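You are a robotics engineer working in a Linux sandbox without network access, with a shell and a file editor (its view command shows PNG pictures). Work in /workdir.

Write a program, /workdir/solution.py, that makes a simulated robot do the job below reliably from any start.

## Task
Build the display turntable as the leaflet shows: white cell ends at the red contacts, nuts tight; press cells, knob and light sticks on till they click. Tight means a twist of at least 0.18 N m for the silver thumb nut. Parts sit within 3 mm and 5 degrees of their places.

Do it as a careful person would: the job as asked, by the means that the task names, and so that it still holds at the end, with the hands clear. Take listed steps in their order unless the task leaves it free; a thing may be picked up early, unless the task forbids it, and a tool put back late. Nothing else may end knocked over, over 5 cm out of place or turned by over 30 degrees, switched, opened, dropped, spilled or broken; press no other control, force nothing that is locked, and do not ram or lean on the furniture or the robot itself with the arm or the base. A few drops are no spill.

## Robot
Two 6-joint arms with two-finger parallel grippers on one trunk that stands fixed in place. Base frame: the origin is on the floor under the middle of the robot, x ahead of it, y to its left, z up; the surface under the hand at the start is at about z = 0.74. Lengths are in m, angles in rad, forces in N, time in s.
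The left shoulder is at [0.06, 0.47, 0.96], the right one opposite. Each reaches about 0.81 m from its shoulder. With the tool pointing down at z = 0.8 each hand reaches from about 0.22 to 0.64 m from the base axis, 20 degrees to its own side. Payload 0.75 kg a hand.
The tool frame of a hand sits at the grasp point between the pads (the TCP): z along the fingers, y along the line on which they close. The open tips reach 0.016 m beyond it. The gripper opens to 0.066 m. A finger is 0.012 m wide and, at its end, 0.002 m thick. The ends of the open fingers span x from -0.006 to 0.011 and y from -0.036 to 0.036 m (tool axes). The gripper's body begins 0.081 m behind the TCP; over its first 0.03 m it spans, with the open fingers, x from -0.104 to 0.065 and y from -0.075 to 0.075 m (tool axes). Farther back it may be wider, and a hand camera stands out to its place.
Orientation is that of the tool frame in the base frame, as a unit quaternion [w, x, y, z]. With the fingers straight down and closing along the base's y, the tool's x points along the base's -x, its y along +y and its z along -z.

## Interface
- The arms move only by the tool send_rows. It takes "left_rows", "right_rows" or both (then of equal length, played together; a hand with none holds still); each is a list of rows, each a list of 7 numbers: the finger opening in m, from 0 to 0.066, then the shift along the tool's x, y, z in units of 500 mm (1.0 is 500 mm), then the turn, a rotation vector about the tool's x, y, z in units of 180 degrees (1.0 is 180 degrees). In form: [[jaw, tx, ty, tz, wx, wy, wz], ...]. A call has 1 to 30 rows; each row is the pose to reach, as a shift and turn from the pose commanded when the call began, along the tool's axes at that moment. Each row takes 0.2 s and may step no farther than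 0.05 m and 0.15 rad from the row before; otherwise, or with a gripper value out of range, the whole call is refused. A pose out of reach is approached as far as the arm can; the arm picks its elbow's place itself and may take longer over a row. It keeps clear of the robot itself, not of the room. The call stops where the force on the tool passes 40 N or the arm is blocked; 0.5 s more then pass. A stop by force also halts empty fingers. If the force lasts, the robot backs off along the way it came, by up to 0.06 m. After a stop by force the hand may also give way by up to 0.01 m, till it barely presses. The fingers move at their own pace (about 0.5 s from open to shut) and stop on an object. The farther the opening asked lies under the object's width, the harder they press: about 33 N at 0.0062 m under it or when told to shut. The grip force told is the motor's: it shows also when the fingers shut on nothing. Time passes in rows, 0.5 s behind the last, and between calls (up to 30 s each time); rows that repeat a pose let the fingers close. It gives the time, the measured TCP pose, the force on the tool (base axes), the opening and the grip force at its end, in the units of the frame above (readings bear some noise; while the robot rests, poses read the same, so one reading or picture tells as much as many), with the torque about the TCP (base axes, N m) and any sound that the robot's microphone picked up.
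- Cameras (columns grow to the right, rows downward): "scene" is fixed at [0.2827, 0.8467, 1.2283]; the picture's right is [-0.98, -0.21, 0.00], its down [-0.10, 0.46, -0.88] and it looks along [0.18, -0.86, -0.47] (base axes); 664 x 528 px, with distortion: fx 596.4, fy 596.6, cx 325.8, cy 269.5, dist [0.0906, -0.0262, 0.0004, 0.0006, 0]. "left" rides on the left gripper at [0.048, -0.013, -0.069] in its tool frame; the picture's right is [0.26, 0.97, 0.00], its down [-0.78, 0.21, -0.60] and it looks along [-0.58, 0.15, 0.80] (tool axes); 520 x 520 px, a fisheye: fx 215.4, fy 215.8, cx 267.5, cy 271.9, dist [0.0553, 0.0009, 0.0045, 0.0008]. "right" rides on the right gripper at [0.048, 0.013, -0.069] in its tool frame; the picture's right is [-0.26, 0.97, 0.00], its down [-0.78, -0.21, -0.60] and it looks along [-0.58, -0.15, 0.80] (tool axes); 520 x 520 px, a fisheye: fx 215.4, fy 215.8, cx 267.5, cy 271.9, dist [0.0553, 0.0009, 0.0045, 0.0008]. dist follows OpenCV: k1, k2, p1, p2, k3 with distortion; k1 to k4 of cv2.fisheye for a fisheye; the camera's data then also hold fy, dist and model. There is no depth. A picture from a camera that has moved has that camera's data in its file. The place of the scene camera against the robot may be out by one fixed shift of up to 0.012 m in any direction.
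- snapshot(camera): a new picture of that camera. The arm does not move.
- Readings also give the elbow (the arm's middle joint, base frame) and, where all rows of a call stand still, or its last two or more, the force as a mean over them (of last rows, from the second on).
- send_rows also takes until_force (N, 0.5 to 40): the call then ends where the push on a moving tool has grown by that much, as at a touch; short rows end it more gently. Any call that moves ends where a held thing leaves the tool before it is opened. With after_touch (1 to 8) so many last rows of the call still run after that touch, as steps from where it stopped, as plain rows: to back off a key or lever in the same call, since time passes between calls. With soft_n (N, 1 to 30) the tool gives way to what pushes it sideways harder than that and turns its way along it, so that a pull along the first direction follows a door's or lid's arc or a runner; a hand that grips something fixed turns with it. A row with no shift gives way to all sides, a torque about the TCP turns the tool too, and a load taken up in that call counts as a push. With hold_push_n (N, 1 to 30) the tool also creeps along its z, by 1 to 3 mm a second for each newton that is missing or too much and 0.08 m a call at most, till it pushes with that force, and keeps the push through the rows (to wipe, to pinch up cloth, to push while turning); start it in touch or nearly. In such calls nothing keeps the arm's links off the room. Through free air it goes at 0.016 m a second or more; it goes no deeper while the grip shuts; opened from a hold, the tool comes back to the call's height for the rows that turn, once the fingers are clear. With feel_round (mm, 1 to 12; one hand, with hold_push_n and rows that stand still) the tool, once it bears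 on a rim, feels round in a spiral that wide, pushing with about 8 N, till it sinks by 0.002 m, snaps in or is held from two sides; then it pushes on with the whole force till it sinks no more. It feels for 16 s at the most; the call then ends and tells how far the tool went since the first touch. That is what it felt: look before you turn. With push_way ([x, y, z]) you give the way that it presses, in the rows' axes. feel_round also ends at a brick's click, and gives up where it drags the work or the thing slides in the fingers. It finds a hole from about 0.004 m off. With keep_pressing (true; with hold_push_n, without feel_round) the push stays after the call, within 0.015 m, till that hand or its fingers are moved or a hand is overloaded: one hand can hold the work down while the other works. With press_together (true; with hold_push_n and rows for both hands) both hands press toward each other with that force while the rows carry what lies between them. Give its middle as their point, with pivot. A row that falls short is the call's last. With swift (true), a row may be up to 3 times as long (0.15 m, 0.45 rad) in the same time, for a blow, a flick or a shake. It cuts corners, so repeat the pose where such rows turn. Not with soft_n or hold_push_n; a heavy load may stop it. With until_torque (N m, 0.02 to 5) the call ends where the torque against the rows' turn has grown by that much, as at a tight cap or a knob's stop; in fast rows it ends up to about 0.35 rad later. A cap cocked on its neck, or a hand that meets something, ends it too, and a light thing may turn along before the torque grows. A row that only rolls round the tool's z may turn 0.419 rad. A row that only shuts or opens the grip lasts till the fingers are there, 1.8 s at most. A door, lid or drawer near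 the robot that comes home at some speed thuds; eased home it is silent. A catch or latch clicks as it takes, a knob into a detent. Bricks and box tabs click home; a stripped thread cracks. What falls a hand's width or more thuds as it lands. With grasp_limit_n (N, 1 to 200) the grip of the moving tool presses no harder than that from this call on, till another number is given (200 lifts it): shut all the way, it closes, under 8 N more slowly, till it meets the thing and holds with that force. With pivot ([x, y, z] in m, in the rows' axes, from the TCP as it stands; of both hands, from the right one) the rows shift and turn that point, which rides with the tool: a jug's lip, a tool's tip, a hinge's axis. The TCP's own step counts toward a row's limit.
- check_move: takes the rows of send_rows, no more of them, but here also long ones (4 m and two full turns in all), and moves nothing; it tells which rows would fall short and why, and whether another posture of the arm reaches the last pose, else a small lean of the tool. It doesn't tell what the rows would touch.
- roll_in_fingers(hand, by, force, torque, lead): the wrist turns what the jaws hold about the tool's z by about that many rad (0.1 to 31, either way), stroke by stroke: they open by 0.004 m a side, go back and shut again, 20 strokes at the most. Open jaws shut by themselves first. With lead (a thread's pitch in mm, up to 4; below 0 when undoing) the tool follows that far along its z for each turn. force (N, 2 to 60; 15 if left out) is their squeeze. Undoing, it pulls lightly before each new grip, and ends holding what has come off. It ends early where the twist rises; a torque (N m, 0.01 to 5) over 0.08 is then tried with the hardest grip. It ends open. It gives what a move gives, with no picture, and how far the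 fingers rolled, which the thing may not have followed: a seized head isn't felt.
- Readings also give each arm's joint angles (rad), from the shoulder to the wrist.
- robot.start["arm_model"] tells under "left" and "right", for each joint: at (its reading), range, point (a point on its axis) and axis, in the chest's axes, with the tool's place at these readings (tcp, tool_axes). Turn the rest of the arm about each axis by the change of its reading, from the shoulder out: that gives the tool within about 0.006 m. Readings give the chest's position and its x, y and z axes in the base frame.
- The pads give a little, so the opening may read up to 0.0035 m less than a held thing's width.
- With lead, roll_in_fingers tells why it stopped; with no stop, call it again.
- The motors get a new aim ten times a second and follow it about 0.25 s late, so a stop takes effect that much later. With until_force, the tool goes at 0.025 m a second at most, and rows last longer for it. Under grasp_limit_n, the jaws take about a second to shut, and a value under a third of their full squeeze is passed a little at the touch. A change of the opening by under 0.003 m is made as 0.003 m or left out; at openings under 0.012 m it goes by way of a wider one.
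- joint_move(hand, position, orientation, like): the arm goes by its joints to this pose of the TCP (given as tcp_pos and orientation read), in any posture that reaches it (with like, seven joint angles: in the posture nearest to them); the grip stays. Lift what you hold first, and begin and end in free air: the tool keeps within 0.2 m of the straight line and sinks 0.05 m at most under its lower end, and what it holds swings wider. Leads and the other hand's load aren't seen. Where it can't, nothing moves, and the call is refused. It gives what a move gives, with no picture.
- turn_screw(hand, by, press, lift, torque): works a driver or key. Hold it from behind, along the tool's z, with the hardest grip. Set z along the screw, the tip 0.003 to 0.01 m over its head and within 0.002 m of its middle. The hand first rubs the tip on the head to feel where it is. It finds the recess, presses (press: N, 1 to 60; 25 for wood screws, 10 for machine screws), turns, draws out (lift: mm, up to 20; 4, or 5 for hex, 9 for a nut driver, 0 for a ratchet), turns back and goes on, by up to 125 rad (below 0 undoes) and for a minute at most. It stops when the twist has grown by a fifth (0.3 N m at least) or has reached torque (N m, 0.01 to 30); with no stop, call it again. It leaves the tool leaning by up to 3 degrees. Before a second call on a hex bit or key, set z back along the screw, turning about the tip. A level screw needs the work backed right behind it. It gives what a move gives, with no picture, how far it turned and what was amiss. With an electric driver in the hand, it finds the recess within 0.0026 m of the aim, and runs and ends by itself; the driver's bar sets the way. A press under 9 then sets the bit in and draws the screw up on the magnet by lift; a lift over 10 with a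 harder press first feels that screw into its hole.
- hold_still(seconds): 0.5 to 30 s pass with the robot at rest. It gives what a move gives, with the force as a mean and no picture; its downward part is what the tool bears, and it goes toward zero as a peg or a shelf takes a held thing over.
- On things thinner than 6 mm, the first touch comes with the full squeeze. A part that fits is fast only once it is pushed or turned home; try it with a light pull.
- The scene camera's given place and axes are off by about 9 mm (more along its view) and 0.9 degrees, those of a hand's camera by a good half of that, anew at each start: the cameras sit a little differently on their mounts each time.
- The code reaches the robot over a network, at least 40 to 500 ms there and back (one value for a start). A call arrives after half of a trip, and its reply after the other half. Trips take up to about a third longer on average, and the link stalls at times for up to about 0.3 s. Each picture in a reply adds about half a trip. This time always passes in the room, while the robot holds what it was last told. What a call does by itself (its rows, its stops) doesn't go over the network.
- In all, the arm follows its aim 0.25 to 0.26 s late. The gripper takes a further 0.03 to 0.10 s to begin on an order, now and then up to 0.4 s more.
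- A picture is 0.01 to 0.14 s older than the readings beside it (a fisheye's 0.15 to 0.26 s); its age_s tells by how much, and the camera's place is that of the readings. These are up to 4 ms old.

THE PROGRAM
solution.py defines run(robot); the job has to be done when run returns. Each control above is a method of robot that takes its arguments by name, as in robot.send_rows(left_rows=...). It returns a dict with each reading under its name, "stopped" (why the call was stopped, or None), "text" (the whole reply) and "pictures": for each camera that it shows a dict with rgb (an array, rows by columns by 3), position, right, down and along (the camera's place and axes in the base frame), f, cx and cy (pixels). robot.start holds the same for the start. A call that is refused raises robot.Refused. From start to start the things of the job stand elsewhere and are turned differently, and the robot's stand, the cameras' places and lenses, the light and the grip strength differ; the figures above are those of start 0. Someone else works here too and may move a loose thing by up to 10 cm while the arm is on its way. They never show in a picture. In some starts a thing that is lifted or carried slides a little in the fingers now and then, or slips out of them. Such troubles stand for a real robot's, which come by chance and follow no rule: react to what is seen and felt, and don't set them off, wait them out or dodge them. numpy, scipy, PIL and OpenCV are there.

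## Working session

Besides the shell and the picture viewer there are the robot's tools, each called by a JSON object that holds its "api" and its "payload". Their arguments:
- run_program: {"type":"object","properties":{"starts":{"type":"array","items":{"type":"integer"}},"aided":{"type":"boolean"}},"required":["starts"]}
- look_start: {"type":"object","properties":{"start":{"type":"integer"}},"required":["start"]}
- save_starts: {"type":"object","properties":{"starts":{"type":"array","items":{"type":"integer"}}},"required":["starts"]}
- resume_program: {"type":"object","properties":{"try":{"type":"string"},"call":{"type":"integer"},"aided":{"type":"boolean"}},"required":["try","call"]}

Start 0 reads:
t: 0.0
left_tcp_pos: [0.3709, 0.2801, 0.997]
left_orientation: [-0.008, 0.0, 1.0, 0.005]
left_wrist_force: [-0.7, 0.9, 0.5]
left_wrist_torque: [0.01, 0.01, 0.02]
left_grip_width: 0.0659
left_grasp_force: 0.1
left_joint angles: [0.55, 0.049, 0.0, 1.723, 0.0, 1.389, 0.548]
left_elbow: [0.1232, 0.4308, 1.2569]
right_tcp_pos: [0.347, -0.0573, 1.0066]
right_orientation: [-0.008, -0.003, 1.0, -0.009]
right_wrist_force: [1.7, 0.6, 1.0]
right_wrist_torque: [0.01, 0.01, 0.02]
right_grip_width: 0.0659
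right_grasp_force: 0.1
right_joint angles: [0.962, 0.552, 0.0, 0.946, 0.003, 1.667, 0.955]
right_elbow: [0.179, -0.2988, 1.1839]
chest position: [-0.0001, -0.0001, 0.96]
chest axes: [[1.0, 0.0004, 0.0], [-0.0004, 1.0, 0.0], [0.0, 0.0, 1.0]]
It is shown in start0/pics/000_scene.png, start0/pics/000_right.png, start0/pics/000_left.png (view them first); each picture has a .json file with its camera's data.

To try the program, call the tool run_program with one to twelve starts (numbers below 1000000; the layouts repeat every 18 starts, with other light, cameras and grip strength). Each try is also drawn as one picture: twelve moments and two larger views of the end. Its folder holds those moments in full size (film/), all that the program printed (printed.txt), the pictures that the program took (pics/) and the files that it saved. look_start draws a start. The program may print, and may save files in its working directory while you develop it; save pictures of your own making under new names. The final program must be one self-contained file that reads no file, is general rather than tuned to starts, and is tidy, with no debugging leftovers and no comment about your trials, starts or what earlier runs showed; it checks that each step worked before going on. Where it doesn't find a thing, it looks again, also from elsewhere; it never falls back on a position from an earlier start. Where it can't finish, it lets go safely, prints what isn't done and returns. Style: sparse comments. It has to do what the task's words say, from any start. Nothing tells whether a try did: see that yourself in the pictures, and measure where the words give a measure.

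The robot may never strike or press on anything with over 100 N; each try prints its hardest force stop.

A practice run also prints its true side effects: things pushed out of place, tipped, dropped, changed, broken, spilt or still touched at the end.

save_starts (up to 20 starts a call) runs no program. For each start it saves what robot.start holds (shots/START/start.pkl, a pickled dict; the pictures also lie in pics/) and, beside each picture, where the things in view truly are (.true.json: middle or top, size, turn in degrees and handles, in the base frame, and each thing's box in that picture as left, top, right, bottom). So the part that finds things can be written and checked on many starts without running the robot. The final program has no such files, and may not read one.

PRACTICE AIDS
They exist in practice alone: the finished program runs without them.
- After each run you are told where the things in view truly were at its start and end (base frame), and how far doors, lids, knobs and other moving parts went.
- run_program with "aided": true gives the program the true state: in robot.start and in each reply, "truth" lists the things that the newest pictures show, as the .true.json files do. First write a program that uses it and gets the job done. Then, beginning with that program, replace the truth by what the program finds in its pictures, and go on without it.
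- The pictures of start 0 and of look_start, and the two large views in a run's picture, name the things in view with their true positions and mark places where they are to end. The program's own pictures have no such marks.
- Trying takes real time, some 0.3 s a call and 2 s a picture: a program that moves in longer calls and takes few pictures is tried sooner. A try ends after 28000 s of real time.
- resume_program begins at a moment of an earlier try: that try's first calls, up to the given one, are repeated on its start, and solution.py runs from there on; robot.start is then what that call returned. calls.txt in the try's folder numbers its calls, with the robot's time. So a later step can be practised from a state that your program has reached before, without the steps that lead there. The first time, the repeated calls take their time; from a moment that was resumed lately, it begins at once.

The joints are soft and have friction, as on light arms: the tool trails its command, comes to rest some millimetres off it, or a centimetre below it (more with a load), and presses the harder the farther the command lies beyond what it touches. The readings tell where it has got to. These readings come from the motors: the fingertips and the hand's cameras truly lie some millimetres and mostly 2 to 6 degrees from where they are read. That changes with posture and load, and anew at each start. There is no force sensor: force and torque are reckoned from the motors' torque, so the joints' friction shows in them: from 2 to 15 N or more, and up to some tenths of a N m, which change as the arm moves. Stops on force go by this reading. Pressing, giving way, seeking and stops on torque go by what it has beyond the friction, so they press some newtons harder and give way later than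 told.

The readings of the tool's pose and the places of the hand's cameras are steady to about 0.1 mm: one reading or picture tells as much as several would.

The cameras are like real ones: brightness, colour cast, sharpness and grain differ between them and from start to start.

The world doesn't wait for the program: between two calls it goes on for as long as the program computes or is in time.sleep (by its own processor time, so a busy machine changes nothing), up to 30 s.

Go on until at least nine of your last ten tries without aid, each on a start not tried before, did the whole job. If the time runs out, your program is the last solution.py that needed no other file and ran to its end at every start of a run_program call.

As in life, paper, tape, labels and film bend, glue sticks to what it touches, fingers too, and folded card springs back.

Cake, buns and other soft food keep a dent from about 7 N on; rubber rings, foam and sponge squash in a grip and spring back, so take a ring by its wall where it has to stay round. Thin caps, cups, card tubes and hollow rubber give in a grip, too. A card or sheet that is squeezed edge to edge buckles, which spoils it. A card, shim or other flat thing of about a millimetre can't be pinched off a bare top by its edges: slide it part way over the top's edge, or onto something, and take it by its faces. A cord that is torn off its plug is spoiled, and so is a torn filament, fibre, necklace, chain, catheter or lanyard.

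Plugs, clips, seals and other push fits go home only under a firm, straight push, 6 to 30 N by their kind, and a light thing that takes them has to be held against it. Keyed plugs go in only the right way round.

```bash
cd /workdir; ls -laR . | head -50; cat start0/pics/*.json; nproc; free -g; python3 -c "import cv2, scipy, numpy; print(cv2.__version__, scipy.__version__, numpy.__version__)"
```

```text
.:
total 16
drwxr-xr-x  4 agent agent 4096 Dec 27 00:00 .
drwxr-xr-x 22 root  root  4096 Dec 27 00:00 ..
drwxr-xr-x  2 agent agent 4096 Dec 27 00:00 pics
drwxr-xr-x  3 agent agent 4096 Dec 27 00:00 start0

./pics:
total 8
drwxr-xr-x 2 agent agent 4096 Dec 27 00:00 .
drwxr-xr-x 4 agent agent 4096 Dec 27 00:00 ..

./start0:
total 12
drwxr-xr-x 3 agent agent 4096 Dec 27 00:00 .
drwxr-xr-x 4 agent agent 4096 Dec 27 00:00 ..
drwxr-xr-x 2 agent agent 4096 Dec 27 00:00 pics

./start0/pics:
total 1164
drwxr-xr-x 2 agent agent   4096 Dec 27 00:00 .
drwxr-xr-x 3 agent agent   4096 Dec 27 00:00 ..
-rw-r--r-- 1 agent agent    272 Jan  1  1970 000_left.json
-rw-r--r-- 1 agent agent 302099 Jan  1  1970 000_left.png
-rw-r--r-- 1 agent agent    275 Jan  1  1970 000_right.json
-rw-r--r-- 1 agent agent 405913 Jan  1  1970 000_right.png
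-rw-r--r-- 1 agent agent    277 Jan  1  1970 000_scene.json
-rw-r--r-- 1 agent agent 455512 Jan  1  1970 000_scene.png
{"position": [0.3248, 0.268, 1.0665], "right": [-0.2565, 0.9665, 0.0148], "down": [0.7859, 0.1996, 0.5853], "along": [0.5626, 0.1617, -0.8107], "f": 215.4, "cx": 267.5, "cy": 271.9, "fy": 215.8, "dist": [0.0553, 0.0009, 0.0045, 0.0008], "model": "fisheye", "age_s": 0.247}{"position": [0.3017, -0.0455, 1.0771], "right": [0.2476, 0.9686, -0.0197], "down": [0.7868, -0.1891, 0.5875], "along": [0.5654, -0.1609, -0.809], "f": 215.4, "cx": 267.5, "cy": 271.9, "fy": 215.8, "dist": [0.0553, 0.0009, 0.0045, 0.0008], "model": "fisheye", "age_s": 0.171}{"position": [0.2827, 0.8467, 1.2283], "right": [-0.9779, -0.2089, 0.0], "down": [-0.0985, 0.4613, -0.8818], "along": [0.1842, -0.8623, -0.4717], "f": 596.4, "cx": 325.8, "cy": 269.5, "fy": 596.6, "dist": [0.0906, -0.0262, 0.0004, 0.0006, 0], "model": "radial", "age_s": 0.031}2
               total        used        free      shared  buff/cache   available
Mem:               3           0           3           0           0           3
Swap:              0           0           0
4.12.0 1.16.1 2.3.5
```

View /workdir/start0/pics/000_scene.png

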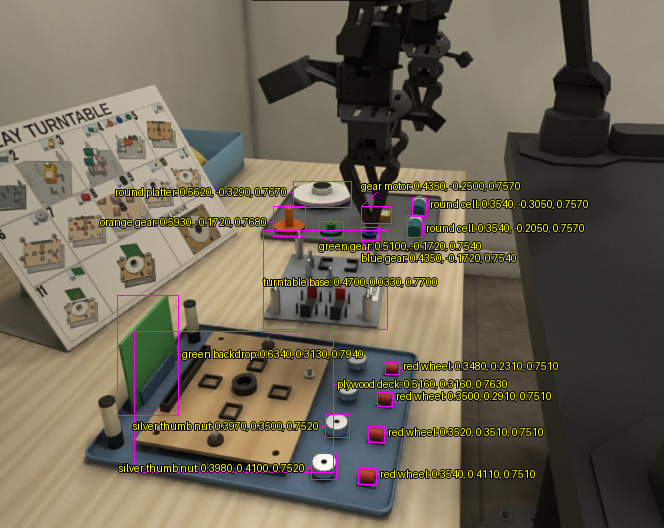

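View /workdir/start0/pics/000_right.png

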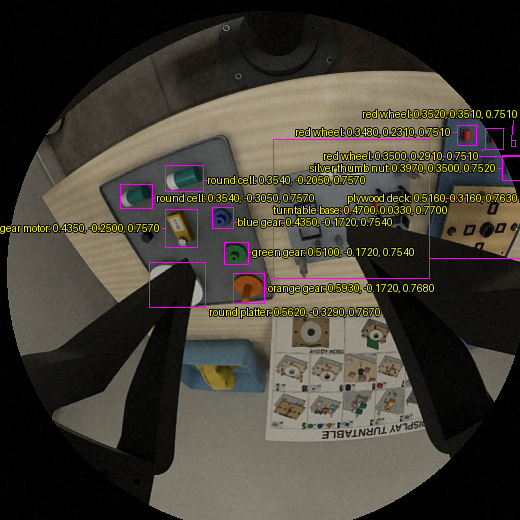

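View /workdir/start0/pics/000_left.png

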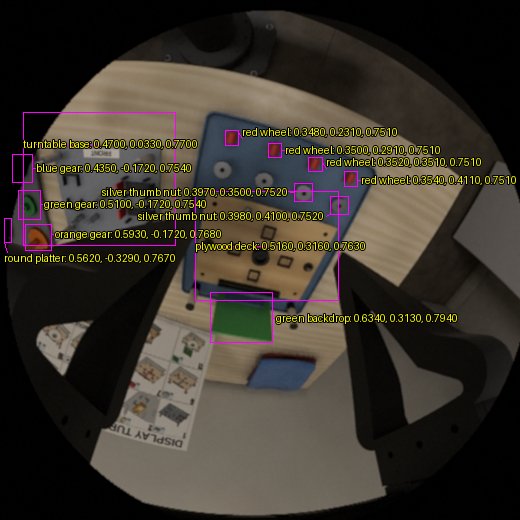

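{"api": "save_starts", "payload": {"starts": [0,1,2,3,4,5,6,7,8,9,10,11,12,13,14,15,16,17]}}

```text
shots/0: start.pkl, pics/000_scene.true.json, pics/000_right.true.json, pics/000_left.true.json
shots/1: start.pkl, pics/000_scene.true.json, pics/000_right.true.json, pics/000_left.true.json
shots/2: start.pkl, pics/000_scene.true.json, pics/000_right.true.json, pics/000_left.true.json
shots/3: start.pkl, pics/000_scene.true.json, pics/000_right.true.json, pics/000_left.true.json
shots/4: start.pkl, pics/000_scene.true.json, pics/000_right.true.json, pics/000_left.true.json
shots/5: start.pkl, pics/000_scene.true.json, pics/000_right.true.json, pics/000_left.true.json
shots/6: start.pkl, pics/000_scene.true.json, pics/000_right.true.json, pics/000_left.true.json
shots/7: start.pkl, pics/000_scene.true.json, pics/000_right.true.json, pics/000_left.true.json
shots/8: start.pkl, pics/000_scene.true.json, pics/000_right.true.json, pics/000_left.true.json
shots/9: start.pkl, pics/000_scene.true.json, pics/000_right.true.json, pics/000_left.true.json
shots/10: start.pkl, pics/000_scene.true.json, pics/000_right.true.json, pics/000_left.true.json
shots/11: start.pkl, pics/000_scene.true.json, pics/000_right.true.json, pics/000_left.true.json
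shots/12: start.pkl, pics/000_scene.true.json, pics/000_right.true.json, pics/000_left.true.json
shots/13: start.pkl, pics/000_scene.true.json, pics/000_right.true.json, pics/000_left.true.json
shots/14: start.pkl, pics/000_scene.true.json, pics/000_right.true.json, pics/000_left.true.json
shots/15: start.pkl, pics/000_scene.true.json, pics/000_right.true.json, pics/000_left.true.json
shots/16: start.pkl, pics/000_scene.true.json, pics/000_right.true.json, pics/000_left.true.json
shots/17: start.pkl, pics/000_scene.true.json, pics/000_right.true.json, pics/000_left.true.json
```

{"api": "look_start", "payload": {"start": 1}}

```text
t: 0.0
left_tcp_pos: [0.3573, 0.2168, 1.0401]
left_orientation: [-0.008, 0.002, 1.0, 0.006]
left_wrist_force: [0.0, -0.1, -0.6]
left_wrist_torque: [0.02, 0.04, 0.0]
left_grip_width: 0.066
left_grasp_force: 0.2
left_joint angles: [0.705, 0.119, 0.0, 1.489, 0.0, 1.553, 0.702]
left_elbow: [0.132, 0.4089, 1.2511]
right_tcp_pos: [0.3454, -0.0695, 1.0216]
right_orientation: [-0.006, -0.003, 1.0, -0.01]
right_wrist_force: [-0.2, -0.4, 0.3]
right_wrist_torque: [-0.03, 0.04, -0.02]
right_grip_width: 0.066
right_grasp_force: 0.1
right_joint angles: [0.951, 0.504, 0.0, 0.974, 0.0, 1.686, 0.944]
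right_elbow: [0.1751, -0.3088, 1.1938]
chest position: [0.0001, 0.0002, 0.96]
chest axes: [[1.0, 0.0004, 0.0], [-0.0004, 1.0, 0.0], [0.0, 0.0, 1.0]]
pictures: runs/002_start1/pics/000_scene.png, runs/002_start1/pics/000_right.png, runs/002_start1/pics/000_left.png
```

```bash
cd /workdir; python3 -c "
import json
d=json.load(open('shots/0/pics/000_scene.true.json'))
for t in (d if isinstance(d,list) else d.items()): print(t)
"; python3 -c "
import pickle
s=pickle.load(open('shots/0/start.pkl','rb'))
for k,v in s.items():
    if k=='pictures':
        for c,p in v.items(): print(c,{a:(b if a!='rgb' else b.shape) for a,b in p.items()})
    else: print(k,v)
"
```

```text
('time_s', 0.0)
('things', [{'name': 'turntable base', 'centre': [0.47, 0.033, 0.77], 'size': [0.21, 0.17, 0.06], 'yaw': -87.0, 'tilt': 0, 'foot_top_z': [0.74, 0.799], 'box': [263, 230, 387, 329]}, {'name': 'gear motor', 'centre': [0.435, -0.25, 0.757], 'size': [0.058, 0.028, 0.026], 'yaw': 0.0, 'tilt': 0, 'foot_top_z': [0.744, 0.77], 'box': [361, 206, 391, 223]}, {'name': 'green gear', 'centre': [0.51, -0.172, 0.754], 'size': [0.041, 0.041, 0.02], 'yaw': -90.0, 'tilt': 0, 'foot_top_z': [0.744, 0.764], 'box': [319, 221, 343, 237]}, {'name': 'blue gear', 'centre': [0.435, -0.172, 0.754], 'size': [0.029, 0.029, 0.02], 'yaw': -90.0, 'tilt': 0, 'foot_top_z': [0.744, 0.764], 'box': [361, 227, 378, 240]}, {'name': 'orange gear', 'centre': [0.593, -0.172, 0.768], 'size': [0.059, 0.059, 0.048], 'yaw': -90.0, 'tilt': 0, 'foot_top_z': [0.744, 0.791], 'box': [273, 206, 305, 236]}, {'name': 'plywood deck', 'centre': [0.516, 0.316, 0.763], 'size': [0.21, 0.17, 0.017], 'yaw': -92.0, 'tilt': 0, 'foot_top_z': [0.755, 0.772], 'box': [134, 331, 333, 472]}, {'name': 'red wheel', 'centre': [0.354, 0.411, 0.751], 'size': [0.014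, 0.014, 0.016], 'yaw': -92.0, 'tilt': 90, 'foot_top_z': [0.744, 0.758], 'box': [358, 468, 376, 484]}, {'name': 'red wheel', 'centre': [0.352, 0.351, 0.751], 'size': [0.014, 0.014, 0.016], 'yaw': -92.0, 'tilt': 90, 'foot_top_z': [0.744, 0.758], 'box': [368, 426, 384, 442]}, {'name': 'red wheel', 'centre': [0.35, 0.291, 0.751], 'size': [0.014, 0.014, 0.016], 'yaw': -92.0, 'tilt': 90, 'foot_top_z': [0.744, 0.758], 'box': [377, 392, 392, 406]}, {'name': 'red wheel', 'centre': [0.348, 0.231, 0.751], 'size': [0.014, 0.014, 0.016], 'yaw': -92.0, 'tilt': 90, 'foot_top_z': [0.744, 0.758], 'box': [385, 362, 399, 374]}, {'name': 'round platter', 'centre': [0.562, -0.329, 0.767], 'size': [0.126, 0.126, 0.024], 'yaw': 91.0, 'tilt': 0, 'foot_top_z': [0.755, 0.779], 'box': [293, 181, 351, 207]}, {'name': 'green backdrop', 'centre': [0.634, 0.313, 0.794], 'size': [0.11, 0.004, 0.1], 'yaw': -92.0, 'tilt': 0, 'foot_top_z': [0.744, 0.844], 'box': [117, 295, 178, 415]}, {'name': 'round cell', 'centre': [0.354, -0.205, 0.757], 'size': [0.05, 0.026, 0.026], 'yaw': -90.0, 'tilt': 5, 'foot_top_z': [0.743, 0.771], 'box': [407, 215, 422, 237]}, {'name': 'round cell', 'centre': [0.354, -0.305, 0.757], 'size': [0.05, 0.026, 0.026], 'yaw': -90.0, 'tilt': 5, 'foot_top_z': [0.743, 0.771], 'box': [412, 197, 426, 216]}, {'name': 'silver thumb nut', 'centre': [0.398, 0.41, 0.752], 'size': [0.026, 0.026, 0.016], 'yaw': -92.0, 'tilt': 0, 'foot_top_z': [0.744, 0.76], 'box': [311, 453, 336, 479]}, {'name': 'silver thumb nut', 'centre': [0.397, 0.35, 0.752], 'size': [0.026, 0.026, 0.016], 'yaw': -92.0, 'tilt': 0, 'foot_top_z': [0.744, 0.76], 'box': [325, 414, 349, 437]}])
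stopped None
text t: 0.0
left_tcp_pos: [0.3709, 0.2801, 0.997]
left_orientation: [-0.008, 0.0, 1.0, 0.005]
left_wrist_force: [-0.7, 0.9, 0.5]
left_wrist_torque: [0.01, 0.01, 0.02]
left_grip_width: 0.0659
left_grasp_force: 0.1
left_joint angles: [0.55, 0.049, 0.0, 1.723, 0.0, 1.389, 0.548]
left_elbow: [0.1232, 0.4308, 1.2569]
right_tcp_pos: [0.347, -0.0573, 1.0066]
right_orientation: [-0.008, -0.003, 1.0, -0.009]
right_wrist_force: [1.7, 0.6, 1.0]
right_wrist_torque: [0.01, 0.01, 0.02]
right_grip_width: 0.0659
right_grasp_force: 0.1
right_joint angles: [0.962, 0.552, 0.0, 0.946, 0.003, 1.667, 0.955]
right_elbow: [0.179, -0.2988, 1.1839]
chest position: [-0.0001, -0.0001, 0.96]
chest axes: [[1.0, 0.0004, 0.0], [-0.0004, 1.0, 0.0], [0.0, 0.0, 1.0]]
t 0.0
left_tcp_pos [0.3709, 0.2801, 0.997]
left_orientation [-0.008, 0.0, 1.0, 0.005]
left_wrist_force [-0.7, 0.9, 0.5]
left_wrist_torque [0.01, 0.01, 0.02]
left_grip_width 0.0659
left_grasp_force 0.1
left_joint angles [0.55, 0.049, 0.0, 1.723, 0.0, 1.389, 0.548]
left_elbow [0.1232, 0.4308, 1.2569]
right_tcp_pos [0.347, -0.0573, 1.0066]
right_orientation [-0.008, -0.003, 1.0, -0.009]
right_wrist_force [1.7, 0.6, 1.0]
right_wrist_torque [0.01, 0.01, 0.02]
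right_grip_width 0.0659
right_grasp_force 0.1
right_joint angles [0.962, 0.552, 0.0, 0.946, 0.003, 1.667, 0.955]
right_elbow [0.179, -0.2988, 1.1839]
chest position [-0.0001, -0.0001, 0.96]
chest axes [[1.0, 0.0004, 0.0], [-0.0004, 1.0, 0.0], [0.0, 0.0, 1.0]]
scene {'position': array([0.2827, 0.8467, 1.2283]), 'right': array([-0.9779, -0.2089,  0.    ]), 'down': array([-0.0985,  0.4613, -0.8818]), 'along': array([ 0.1842, -0.8623, -0.4717]), 'f': 596.4, 'cx': 325.8, 'cy': 269.5, 'fy': 596.6, 'dist': array([ 0.0906, -0.0262,  0.0004,  0.0006,  0.    ]), 'model': 'radial', 'age_s': 0.031, 'rgb': (528, 664, 3)}
right {'position': array([ 0.3017, -0.0455,  1.0771]), 'right': array([ 0.2476,  0.9686, -0.0197]), 'down': array([ 0.7868, -0.1891,  0.5875]), 'along': array([ 0.5654, -0.1609, -0.809 ]), 'f': 215.4, 'cx': 267.5, 'cy': 271.9, 'fy': 215.8, 'dist': array([0.0553, 0.0009, 0.0045, 0.0008]), 'model': 'fisheye', 'age_s': 0.171, 'rgb': (520, 520, 3)}
left {'position': array([0.3248, 0.268 , 1.0665]), 'right': array([-0.2565,  0.9665,  0.0148]), 'down': array([0.7859, 0.1996, 0.5853]), 'along': array([ 0.5626,  0.1617, -0.8107]), 'f': 215.4, 'cx': 267.5, 'cy': 271.9, 'fy': 215.8, 'dist': array([0.0553, 0.0009, 0.0045, 0.0008]), 'model': 'fisheye', 'age_s': 0.247, 'rgb': (520, 520, 3)}
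arm_model {'left': {'at': [0.54908, 0.04974, 0.0, 1.72229, 0.0, 1.38946, 0.54768], 'range': [[-3.05433, 3.05433], [-1.81514, 1.22173], [0.0, 0.0], [0.03491, 3.10669], [-3.05433, 3.05433], [-1.8326, 2.19911], [-3.05433, 3.05433]], 'point': [[0.06, 0.47, -0.048], [0.06, 0.47, 0.0], [0.06, 0.47, 0.0], [0.1235, 0.4312, 0.2967], [0.2906, 0.3289, 0.2567], [0.3742, 0.2778, 0.2367], [0.3724, 0.2788, 0.132]], 'axis': [[0.0, 0.0, -1.0], [0.5219, 0.853, 0.0], [0.0, 0.0, 0.0], [0.5219, 0.853, 0.0], [-0.8358, 0.5114, 0.1998], [0.5219, 0.853, -0.0001], [0.0169, -0.0103, 0.9998]], 'slides': [False, False, False, False, False, False, False], 'tcp': [0.3709, 0.2798, 0.037], 'tool_axes': [[-0.9999, 0.0005, 0.0161], [0.0007, 0.9999, 0.0103], [-0.0161, 0.0103, -0.9998]]}, 'right': {'at': [0.96185, 0.5517, 0.0, 0.94544, 0.00332, 1.66731, 0.95417], 'range': [[-3.05433, 3.05433], [-1.81514, 1.22173], [0.0, 0.0], [0.03491, 3.10669], [-3.05433, 3.05433], [-1.8326, 2.19911], [-3.05433, 3.05433]], 'point': [[0.06, -0.47, -0.0481], [0.06, -0.47, 0.0], [0.06, -0.47, 0.0], [0.1789, -0.2994, 0.2243], [0.293, -0.1358, 0.239], [0.3501, -0.054, 0.2464], [0.3484, -0.0558, 0.1417]], 'axis': [[0.0, 0.0, 1.0], [-0.8202, 0.572, 0.0], [0.0, 0.0, 0.0], [-0.8202, 0.572, 0.0], [0.5705, 0.818, 0.0737], [-0.8204, 0.5718, 0.0034], [-0.0157, -0.0167, -0.9997]], 'slides': [False, False, False, False, False, False, False], 'tcp': [0.347, -0.0574, 0.0467], 'tool_axes': [[-0.9999, -0.0071, 0.0151], [-0.0073, 0.9998, -0.0166], [-0.0149, -0.0167, -0.9997]]}}
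```

View /workdir/runs/002_start1/pics/000_scene.png

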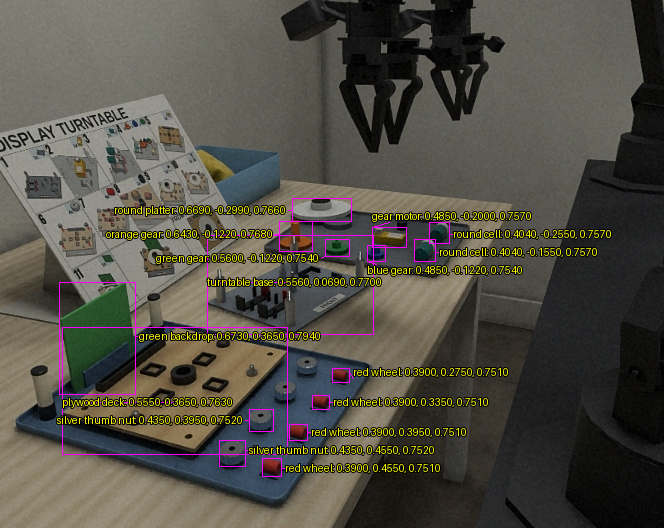

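```bash
cd /workdir; mkdir -p dev; cat > dev/truths.py <<'E'
import json,glob,sys
for s in range(18):
    seen={}
    for c in ['scene','right','left']:
        d=json.load(open(f'shots/{s}/pics/000_{c}.true.json'))
        for t in d['things']:
            seen[(t['name'],tuple(t['centre']))]=t
    print('==',s)
    for k in sorted(seen):
        t=seen[k]; print('  ',t['name'],t['centre'],t['size'],t['yaw'],t['tilt'],t['foot_top_z'],{a:b for a,b in t.items() if a not in('name','centre','size','yaw','tilt','foot_top_z','box')} or '')
E
python3 dev/truths.py | head -150
python3 - <<'E'
import pickle,numpy as np
from PIL import Image
for g in range(3):
    ims=[pickle.load(open(f'/workdir/shots/{s}/start.pkl','rb'))['pictures']['scene']['rgb'] for s in range(g*6,g*6+6)]
    Image.fromarray(np.vstack([np.hstack(ims[:3]),np.hstack(ims[3:])])).save(f'/workdir/dev/scenes{g}.png')
E
```

```text
== 0
   blue gear [0.435, -0.172, 0.754] [0.029, 0.029, 0.02] -90.0 0 [0.744, 0.764] 
   gear motor [0.435, -0.25, 0.757] [0.058, 0.028, 0.026] 0.0 0 [0.744, 0.77] 
   green backdrop [0.634, 0.313, 0.794] [0.11, 0.004, 0.1] -92.0 0 [0.744, 0.844] 
   green gear [0.51, -0.172, 0.754] [0.041, 0.041, 0.02] -90.0 0 [0.744, 0.764] 
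   orange gear [0.593, -0.172, 0.768] [0.059, 0.059, 0.048] -90.0 0 [0.744, 0.791] 
   plywood deck [0.516, 0.316, 0.763] [0.21, 0.17, 0.017] -92.0 0 [0.755, 0.772] 
   red wheel [0.348, 0.231, 0.751] [0.014, 0.014, 0.016] -92.0 90 [0.744, 0.758] 
   red wheel [0.35, 0.291, 0.751] [0.014, 0.014, 0.016] -92.0 90 [0.744, 0.758] 
   red wheel [0.352, 0.351, 0.751] [0.014, 0.014, 0.016] -92.0 90 [0.744, 0.758] 
   red wheel [0.354, 0.411, 0.751] [0.014, 0.014, 0.016] -92.0 90 [0.744, 0.758] 
   round cell [0.354, -0.305, 0.757] [0.05, 0.026, 0.026] -90.0 5 [0.743, 0.771] 
   round cell [0.354, -0.205, 0.757] [0.05, 0.026, 0.026] -90.0 5 [0.743, 0.771] 
   round platter [0.562, -0.329, 0.767] [0.126, 0.126, 0.024] 91.0 0 [0.755, 0.779] 
   silver thumb nut [0.397, 0.35, 0.752] [0.026, 0.026, 0.016] -92.0 0 [0.744, 0.76] 
   silver thumb nut [0.398, 0.41, 0.752] [0.026, 0.026, 0.016] -92.0 0 [0.744, 0.76] 
   turntable base [0.47, 0.033, 0.77] [0.21, 0.17, 0.06] -87.0 0 [0.74, 0.799] 
== 1
   blue gear [0.485, -0.122, 0.754] [0.029, 0.029, 0.02] -90.0 0 [0.744, 0.764] 
   gear motor [0.485, -0.2, 0.757] [0.058, 0.028, 0.026] 0.0 0 [0.744, 0.77] 
   green backdrop [0.673, 0.365, 0.794] [0.11, 0.004, 0.1] -90.0 0 [0.744, 0.844] 
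   green gear [0.56, -0.122, 0.754] [0.041, 0.041, 0.02] -90.0 0 [0.744, 0.764] 
   orange gear [0.643, -0.122, 0.768] [0.059, 0.059, 0.048] -90.0 0 [0.744, 0.791] 
   plywood deck [0.555, 0.365, 0.763] [0.21, 0.17, 0.017] -90.0 0 [0.755, 0.772] 
   red wheel [0.39, 0.275, 0.751] [0.014, 0.014, 0.016] -90.0 90 [0.744, 0.758] 
   red wheel [0.39, 0.335, 0.751] [0.014, 0.014, 0.016] -90.0 90 [0.744, 0.758] 
   red wheel [0.39, 0.395, 0.751] [0.014, 0.014, 0.016] -90.0 90 [0.744, 0.758] 
   red wheel [0.39, 0.455, 0.751] [0.014, 0.014, 0.016] -90.0 90 [0.744, 0.758] 
   round cell [0.404, -0.255, 0.757] [0.05, 0.026, 0.026] -90.0 5 [0.743, 0.771] 
   round cell [0.404, -0.155, 0.757] [0.05, 0.026, 0.026] -90.0 5 [0.743, 0.771] 
   round platter [0.669, -0.299, 0.766] [0.126, 0.126, 0.024] 172.0 3 [0.75, 0.781] 
   silver thumb nut [0.435, 0.395, 0.752] [0.026, 0.026, 0.016] -90.0 0 [0.744, 0.76] 
   silver thumb nut [0.435, 0.455, 0.752] [0.026, 0.026, 0.016] -90.0 0 [0.744, 0.76] 
   turntable base [0.556, 0.069, 0.77] [0.21, 0.17, 0.06] -103.0 0 [0.74, 0.799] 
== 2
   blue gear [0.399, -0.17, 0.754] [0.029, 0.029, 0.02] -92.0 0 [0.744, 0.764] 
   gear motor [0.397, -0.247, 0.757] [0.058, 0.028, 0.026] -2.0 0 [0.744, 0.77] 
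   green backdrop [0.575, 0.312, 0.794] [0.11, 0.004, 0.1] -92.0 0 [0.744, 0.844] 
   green gear [0.474, -0.172, 0.754] [0.041, 0.041, 0.02] -92.0 0 [0.744, 0.764] 
   orange gear [0.557, -0.175, 0.768] [0.059, 0.059, 0.048] -92.0 0 [0.744, 0.791] 
   plywood deck [0.457, 0.315, 0.763] [0.21, 0.17, 0.017] -92.0 0 [0.755, 0.772] 
   red wheel [0.289, 0.23, 0.751] [0.014, 0.014, 0.016] -92.0 90 [0.744, 0.758] 
   red wheel [0.291, 0.29, 0.751] [0.014, 0.014, 0.016] -92.0 90 [0.744, 0.758] 
   red wheel [0.293, 0.35, 0.751] [0.014, 0.014, 0.016] -92.0 90 [0.744, 0.758] 
   red wheel [0.295, 0.41, 0.751] [0.014, 0.014, 0.016] -92.0 90 [0.744, 0.758] 
   round cell [0.314, -0.3, 0.757] [0.05, 0.026, 0.026] -92.0 5 [0.743, 0.771] 
   round cell [0.317, -0.2, 0.757] [0.05, 0.026, 0.026] -92.0 5 [0.743, 0.771] 
   round platter [0.591, -0.35, 0.765] [0.126, 0.126, 0.024] 13.0 4 [0.748, 0.782] 
   silver thumb nut [0.338, 0.349, 0.752] [0.026, 0.026, 0.016] -92.0 0 [0.744, 0.76] 
   silver thumb nut [0.34, 0.409, 0.752] [0.026, 0.026, 0.016] -92.0 0 [0.744, 0.76] 
   turntable base [0.426, 0.034, 0.77] [0.21, 0.17, 0.06] 14.0 0 [0.74, 0.799] 
== 3
   blue gear [0.386, -0.118, 0.754] [0.029, 0.029, 0.02] -89.0 0 [0.744, 0.764] 
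   gear motor [0.417, -0.203, 0.757] [0.058, 0.028, 0.026] 98.0 0 [0.744, 0.77] 
   green backdrop [0.57, 0.37, 0.794] [0.11, 0.004, 0.1] -89.0 0 [0.744, 0.844] 
   green gear [0.461, -0.117, 0.754] [0.041, 0.041, 0.02] -89.0 0 [0.744, 0.764] 
   orange gear [0.544, -0.115, 0.768] [0.059, 0.059, 0.048] -89.0 0 [0.744, 0.791] 
   plywood deck [0.452, 0.368, 0.763] [0.21, 0.17, 0.017] -89.0 0 [0.755, 0.772] 
   red wheel [0.285, 0.454, 0.751] [0.014, 0.014, 0.016] -89.0 90 [0.744, 0.758] 
   red wheel [0.287, 0.394, 0.751] [0.014, 0.014, 0.016] -89.0 90 [0.744, 0.758] 
   red wheel [0.288, 0.334, 0.751] [0.014, 0.014, 0.016] -89.0 90 [0.744, 0.758] 
   red wheel [0.289, 0.274, 0.751] [0.014, 0.014, 0.016] -89.0 90 [0.744, 0.758] 
   round cell [0.305, -0.152, 0.757] [0.05, 0.026, 0.026] -89.0 5 [0.743, 0.771] 
   round cell [0.307, -0.252, 0.757] [0.05, 0.026, 0.026] -89.0 5 [0.743, 0.771] 
   round platter [0.54, -0.242, 0.767] [0.126, 0.126, 0.024] -101.0 0 [0.755, 0.78] 
   silver thumb nut [0.33, 0.455, 0.752] [0.026, 0.026, 0.016] -89.0 0 [0.744, 0.76] 
   silver thumb nut [0.332, 0.395, 0.752] [0.026, 0.026, 0.016] -89.0 0 [0.744, 0.76] 
   turntable base [0.398, 0.08, 0.77] [0.21, 0.17, 0.06] -39.0 0 [0.74, 0.799] 
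== 4
   blue gear [0.446, -0.219, 0.754] [0.029, 0.029, 0.02] -90.0 0 [0.744, 0.764] 
   gear motor [0.49, -0.343, 0.757] [0.058, 0.028, 0.026] -145.0 0 [0.744, 0.77] 
   green backdrop [0.623, 0.265, 0.794] [0.11, 0.004, 0.1] -90.0 0 [0.744, 0.844] 
   green gear [0.521, -0.219, 0.754] [0.041, 0.041, 0.02] -90.0 0 [0.744, 0.764] 
   orange gear [0.604, -0.218, 0.768] [0.059, 0.059, 0.048] -90.0 0 [0.744, 0.791] 
   plywood deck [0.505, 0.265, 0.763] [0.21, 0.17, 0.017] -90.0 0 [0.755, 0.772] 
   red wheel [0.34, 0.175, 0.751] [0.014, 0.014, 0.016] -90.0 90 [0.744, 0.758] 
   red wheel [0.34, 0.235, 0.751] [0.014, 0.014, 0.016] -90.0 90 [0.744, 0.758] 
   red wheel [0.34, 0.295, 0.751] [0.014, 0.014, 0.016] -90.0 90 [0.744, 0.758] 
   red wheel [0.34, 0.355, 0.751] [0.014, 0.014, 0.016] -90.0 90 [0.744, 0.758] 
   round cell [0.366, -0.353, 0.757] [0.05, 0.026, 0.026] -90.0 5 [0.743, 0.771] 
   round cell [0.366, -0.253, 0.757] [0.05, 0.026, 0.026] -90.0 5 [0.743, 0.771] 
   round platter [0.662, -0.373, 0.763] [0.126, 0.126, 0.024] -155.0 10 [0.737, 0.789] 
   silver thumb nut [0.385, 0.295, 0.752] [0.026, 0.026, 0.016] -90.0 0 [0.744, 0.76] 
   silver thumb nut [0.385, 0.355, 0.752] [0.026, 0.026, 0.016] -90.0 0 [0.744, 0.76] 
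   turntable base [0.508, 0.022, 0.77] [0.21, 0.17, 0.06] -178.0 0 [0.74, 0.799] 
== 5
   blue gear [0.51, -0.168, 0.754] [0.029, 0.029, 0.02] -92.0 0 [0.744, 0.764] 
   gear motor [0.551, -0.254, 0.757] [0.058, 0.028, 0.026] -179.0 0 [0.744, 0.77] 
   green backdrop [0.673, 0.315, 0.794] [0.11, 0.004, 0.1] -90.0 0 [0.744, 0.844] 
   green gear [0.585, -0.17, 0.754] [0.041, 0.041, 0.02] -92.0 0 [0.744, 0.764] 
   orange gear [0.668, -0.173, 0.768] [0.059, 0.059, 0.048] -92.0 0 [0.744, 0.791] 
   plywood deck [0.555, 0.315, 0.763] [0.21, 0.17, 0.017] -90.0 0 [0.755, 0.772] 
   red wheel [0.39, 0.225, 0.751] [0.014, 0.014, 0.016] -90.0 90 [0.744, 0.758] 
   red wheel [0.39, 0.285, 0.751] [0.014, 0.014, 0.016] -90.0 90 [0.744, 0.758] 
   red wheel [0.39, 0.345, 0.751] [0.014, 0.014, 0.016] -90.0 90 [0.744, 0.758] 
   red wheel [0.39, 0.405, 0.751] [0.014, 0.014, 0.016] -90.0 90 [0.744, 0.758] 
   round cell [0.424, -0.298, 0.757] [0.05, 0.026, 0.026] -92.0 5 [0.743, 0.771] 
   round cell [0.428, -0.198, 0.757] [0.05, 0.026, 0.026] -92.0 5 [0.743, 0.771] 
   round platter [0.69, -0.32, 0.765] [0.126, 0.126, 0.024] -117.0 4 [0.748, 0.783] 
   silver thumb nut [0.435, 0.345, 0.752] [0.026, 0.026, 0.016] -90.0 0 [0.744, 0.76] 
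   silver thumb nut [0.435, 0.405, 0.752] [0.026, 0.026, 0.016] -90.0 0 [0.744, 0.76] 
   turntable base [0.509, 0.034, 0.77] [0.21, 0.17, 0.06] 20.0 0 [0.74, 0.799] 
== 6
   blue gear [0.45, -0.114, 0.754] [0.029, 0.029, 0.02] -91.0 0 [0.744, 0.764] 
   gear motor [0.437, -0.19, 0.757] [0.058, 0.028, 0.026] -83.0 0 [0.744, 0.77] 
   green backdrop [0.623, 0.365, 0.794] [0.11, 0.004, 0.1] -90.0 0 [0.744, 0.844] 
   green gear [0.525, -0.115, 0.754] [0.041, 0.041, 0.02] -91.0 0 [0.744, 0.764] 
   orange gear [0.608, -0.116, 0.768] [0.059, 0.059, 0.048] -91.0 0 [0.744, 0.791] 
   plywood deck [0.505, 0.365, 0.763] [0.21, 0.17, 0.017] -90.0 0 [0.755, 0.772] 
   red wheel [0.34, 0.275, 0.751] [0.014, 0.014, 0.016] -90.0 90 [0.744, 0.758] 
   red wheel [0.34, 0.335, 0.751] [0.014, 0.014, 0.016] -90.0 90 [0.744, 0.758] 
   red wheel [0.34, 0.395, 0.751] [0.014, 0.014, 0.016] -90.0 90 [0.744, 0.758] 
   red wheel [0.34, 0.455, 0.751] [0.014, 0.014, 0.016] -90.0 90 [0.744, 0.758] 
   round cell [0.368, -0.246, 0.757] [0.05, 0.026, 0.026] -91.0 5 [0.743, 0.771] 
   round cell [0.369, -0.146, 0.757] [0.05, 0.026, 0.026] -91.0 5 [0.743, 0.771] 
   round platter [0.662, -0.268, 0.763] [0.126, 0.126, 0.024] 34.0 10 [0.735, 0.79] 
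   silver thumb nut [0.385, 0.395, 0.752] [0.026, 0.026, 0.016] -90.0 0 [0.744, 0.76] 
   silver thumb nut [0.385, 0.455, 0.752] [0.026, 0.026, 0.016] -90.0 0 [0.744, 0.76] 
   turntable base [0.489, 0.081, 0.77] [0.21, 0.17, 0.06] -160.0 0 [0.74, 0.799] 
== 7
   blue gear [0.385, -0.122, 0.754] [0.029, 0.029, 0.02] -90.0 0 [0.744, 0.764] 
   gear motor [0.399, -0.189, 0.757] [0.058, 0.028, 0.026] 62.0 0 [0.744, 0.77] 
   green backdrop [0.582, 0.362, 0.794] [0.11, 0.004, 0.1] -90.0 0 [0.744, 0.844] 
   green gear [0.46, -0.122, 0.754] [0.041, 0.041, 0.02] -90.0 0 [0.744, 0.764] 
   orange gear [0.543, -0.122, 0.768] [0.059, 0.059, 0.048] -90.0 0 [0.744, 0.791] 
   plywood deck [0.464, 0.362, 0.763] [0.21, 0.17, 0.017] -90.0 0 [0.755, 0.772] 
   red wheel [0.298, 0.45, 0.751] [0.014, 0.014, 0.016] -90.0 90 [0.744, 0.758] 
   red wheel [0.299, 0.331, 0.751] [0.014, 0.014, 0.016] -90.0 90 [0.744, 0.758] 
   red wheel [0.299, 0.39, 0.751] [0.014, 0.014, 0.016] -90.0 90 [0.744, 0.758] 
   red wheel [0.3, 0.271, 0.751] [0.014, 0.014, 0.016] -90.0 90 [0.744, 0.758] 
   round cell [0.304, -0.255, 0.757] [0.05, 0.026, 0.026] -90.0 5 [0.743, 0.771] 
   round cell [0.304, -0.155, 0.757] [0.05, 0.026, 0.026] -90.0 5 [0.743, 0.771] 
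   round platter [0.521, -0.24, 0.767] [0.126, 0.126, 0.024] -80.0 0 [0.755, 0.779] 
   silver thumb nut [0.343, 0.451, 0.752] [0.026, 0.026, 0.016] -90.0 0 [0.744, 0.76] 
   silver thumb nut [0.344, 0.391, 0.752] [0.026, 0.026, 0.016] -90.0 0 [0.744, 0.76] 
   turntable base [0.409, 0.067, 0.77] [0.21, 0.17, 0.06] 27.0 0 [0.74, 0.799] 
== 8
   blue gear [0.435, -0.222, 0.754] [0.029, 0.029, 0.02] -90.0 0 [0.744, 0.764] 
   gear motor [0.435, -0.3, 0.757] [0.058, 0.028, 0.026] 0.0 0 [0.744, 0.77] 
   green backdrop [0.62, 0.273, 0.794] [0.11, 0.004, 0.1] -87.0 0 [0.744, 0.844] 
   green gear [0.51, -0.222, 0.754] [0.041, 0.041, 0.02] -90.0 0 [0.744, 0.764] 
   orange gear [0.593, -0.222, 0.768] [0.059, 0.059, 0.048] -90.0 0 [0.744, 0.791] 
   plywood deck [0.502, 0.267, 0.763] [0.21, 0.17, 0.017] -87.0 0 [0.755, 0.772] 
   red wheel [0.333, 0.349, 0.751] [0.014, 0.014, 0.016] -87.0 90 [0.744, 0.758] 
   red wheel [0.335, 0.289, 0.751] [0.014, 0.014, 0.016] -87.0 90 [0.744, 0.758] 
   red wheel [0.338, 0.229, 0.751] [0.014, 0.014, 0.016] -87.0 90 [0.744, 0.758] 
   red wheel [0.341, 0.169, 0.751] [0.014, 0.014, 0.016] -87.0 90 [0.744, 0.758] 
   round cell [0.354, -0.355, 0.757] [0.05, 0.026, 0.026] -90.0 5 [0.743, 0.771] 
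   round cell [0.354, -0.255, 0.757] [0.05, 0.026, 0.026] -90.0 5 [0.743, 0.771] 
   round platter [0.597, -0.356, 0.767] [0.126, 0.126, 0.024] 126.0 3 [0.749, 0.784] 
```

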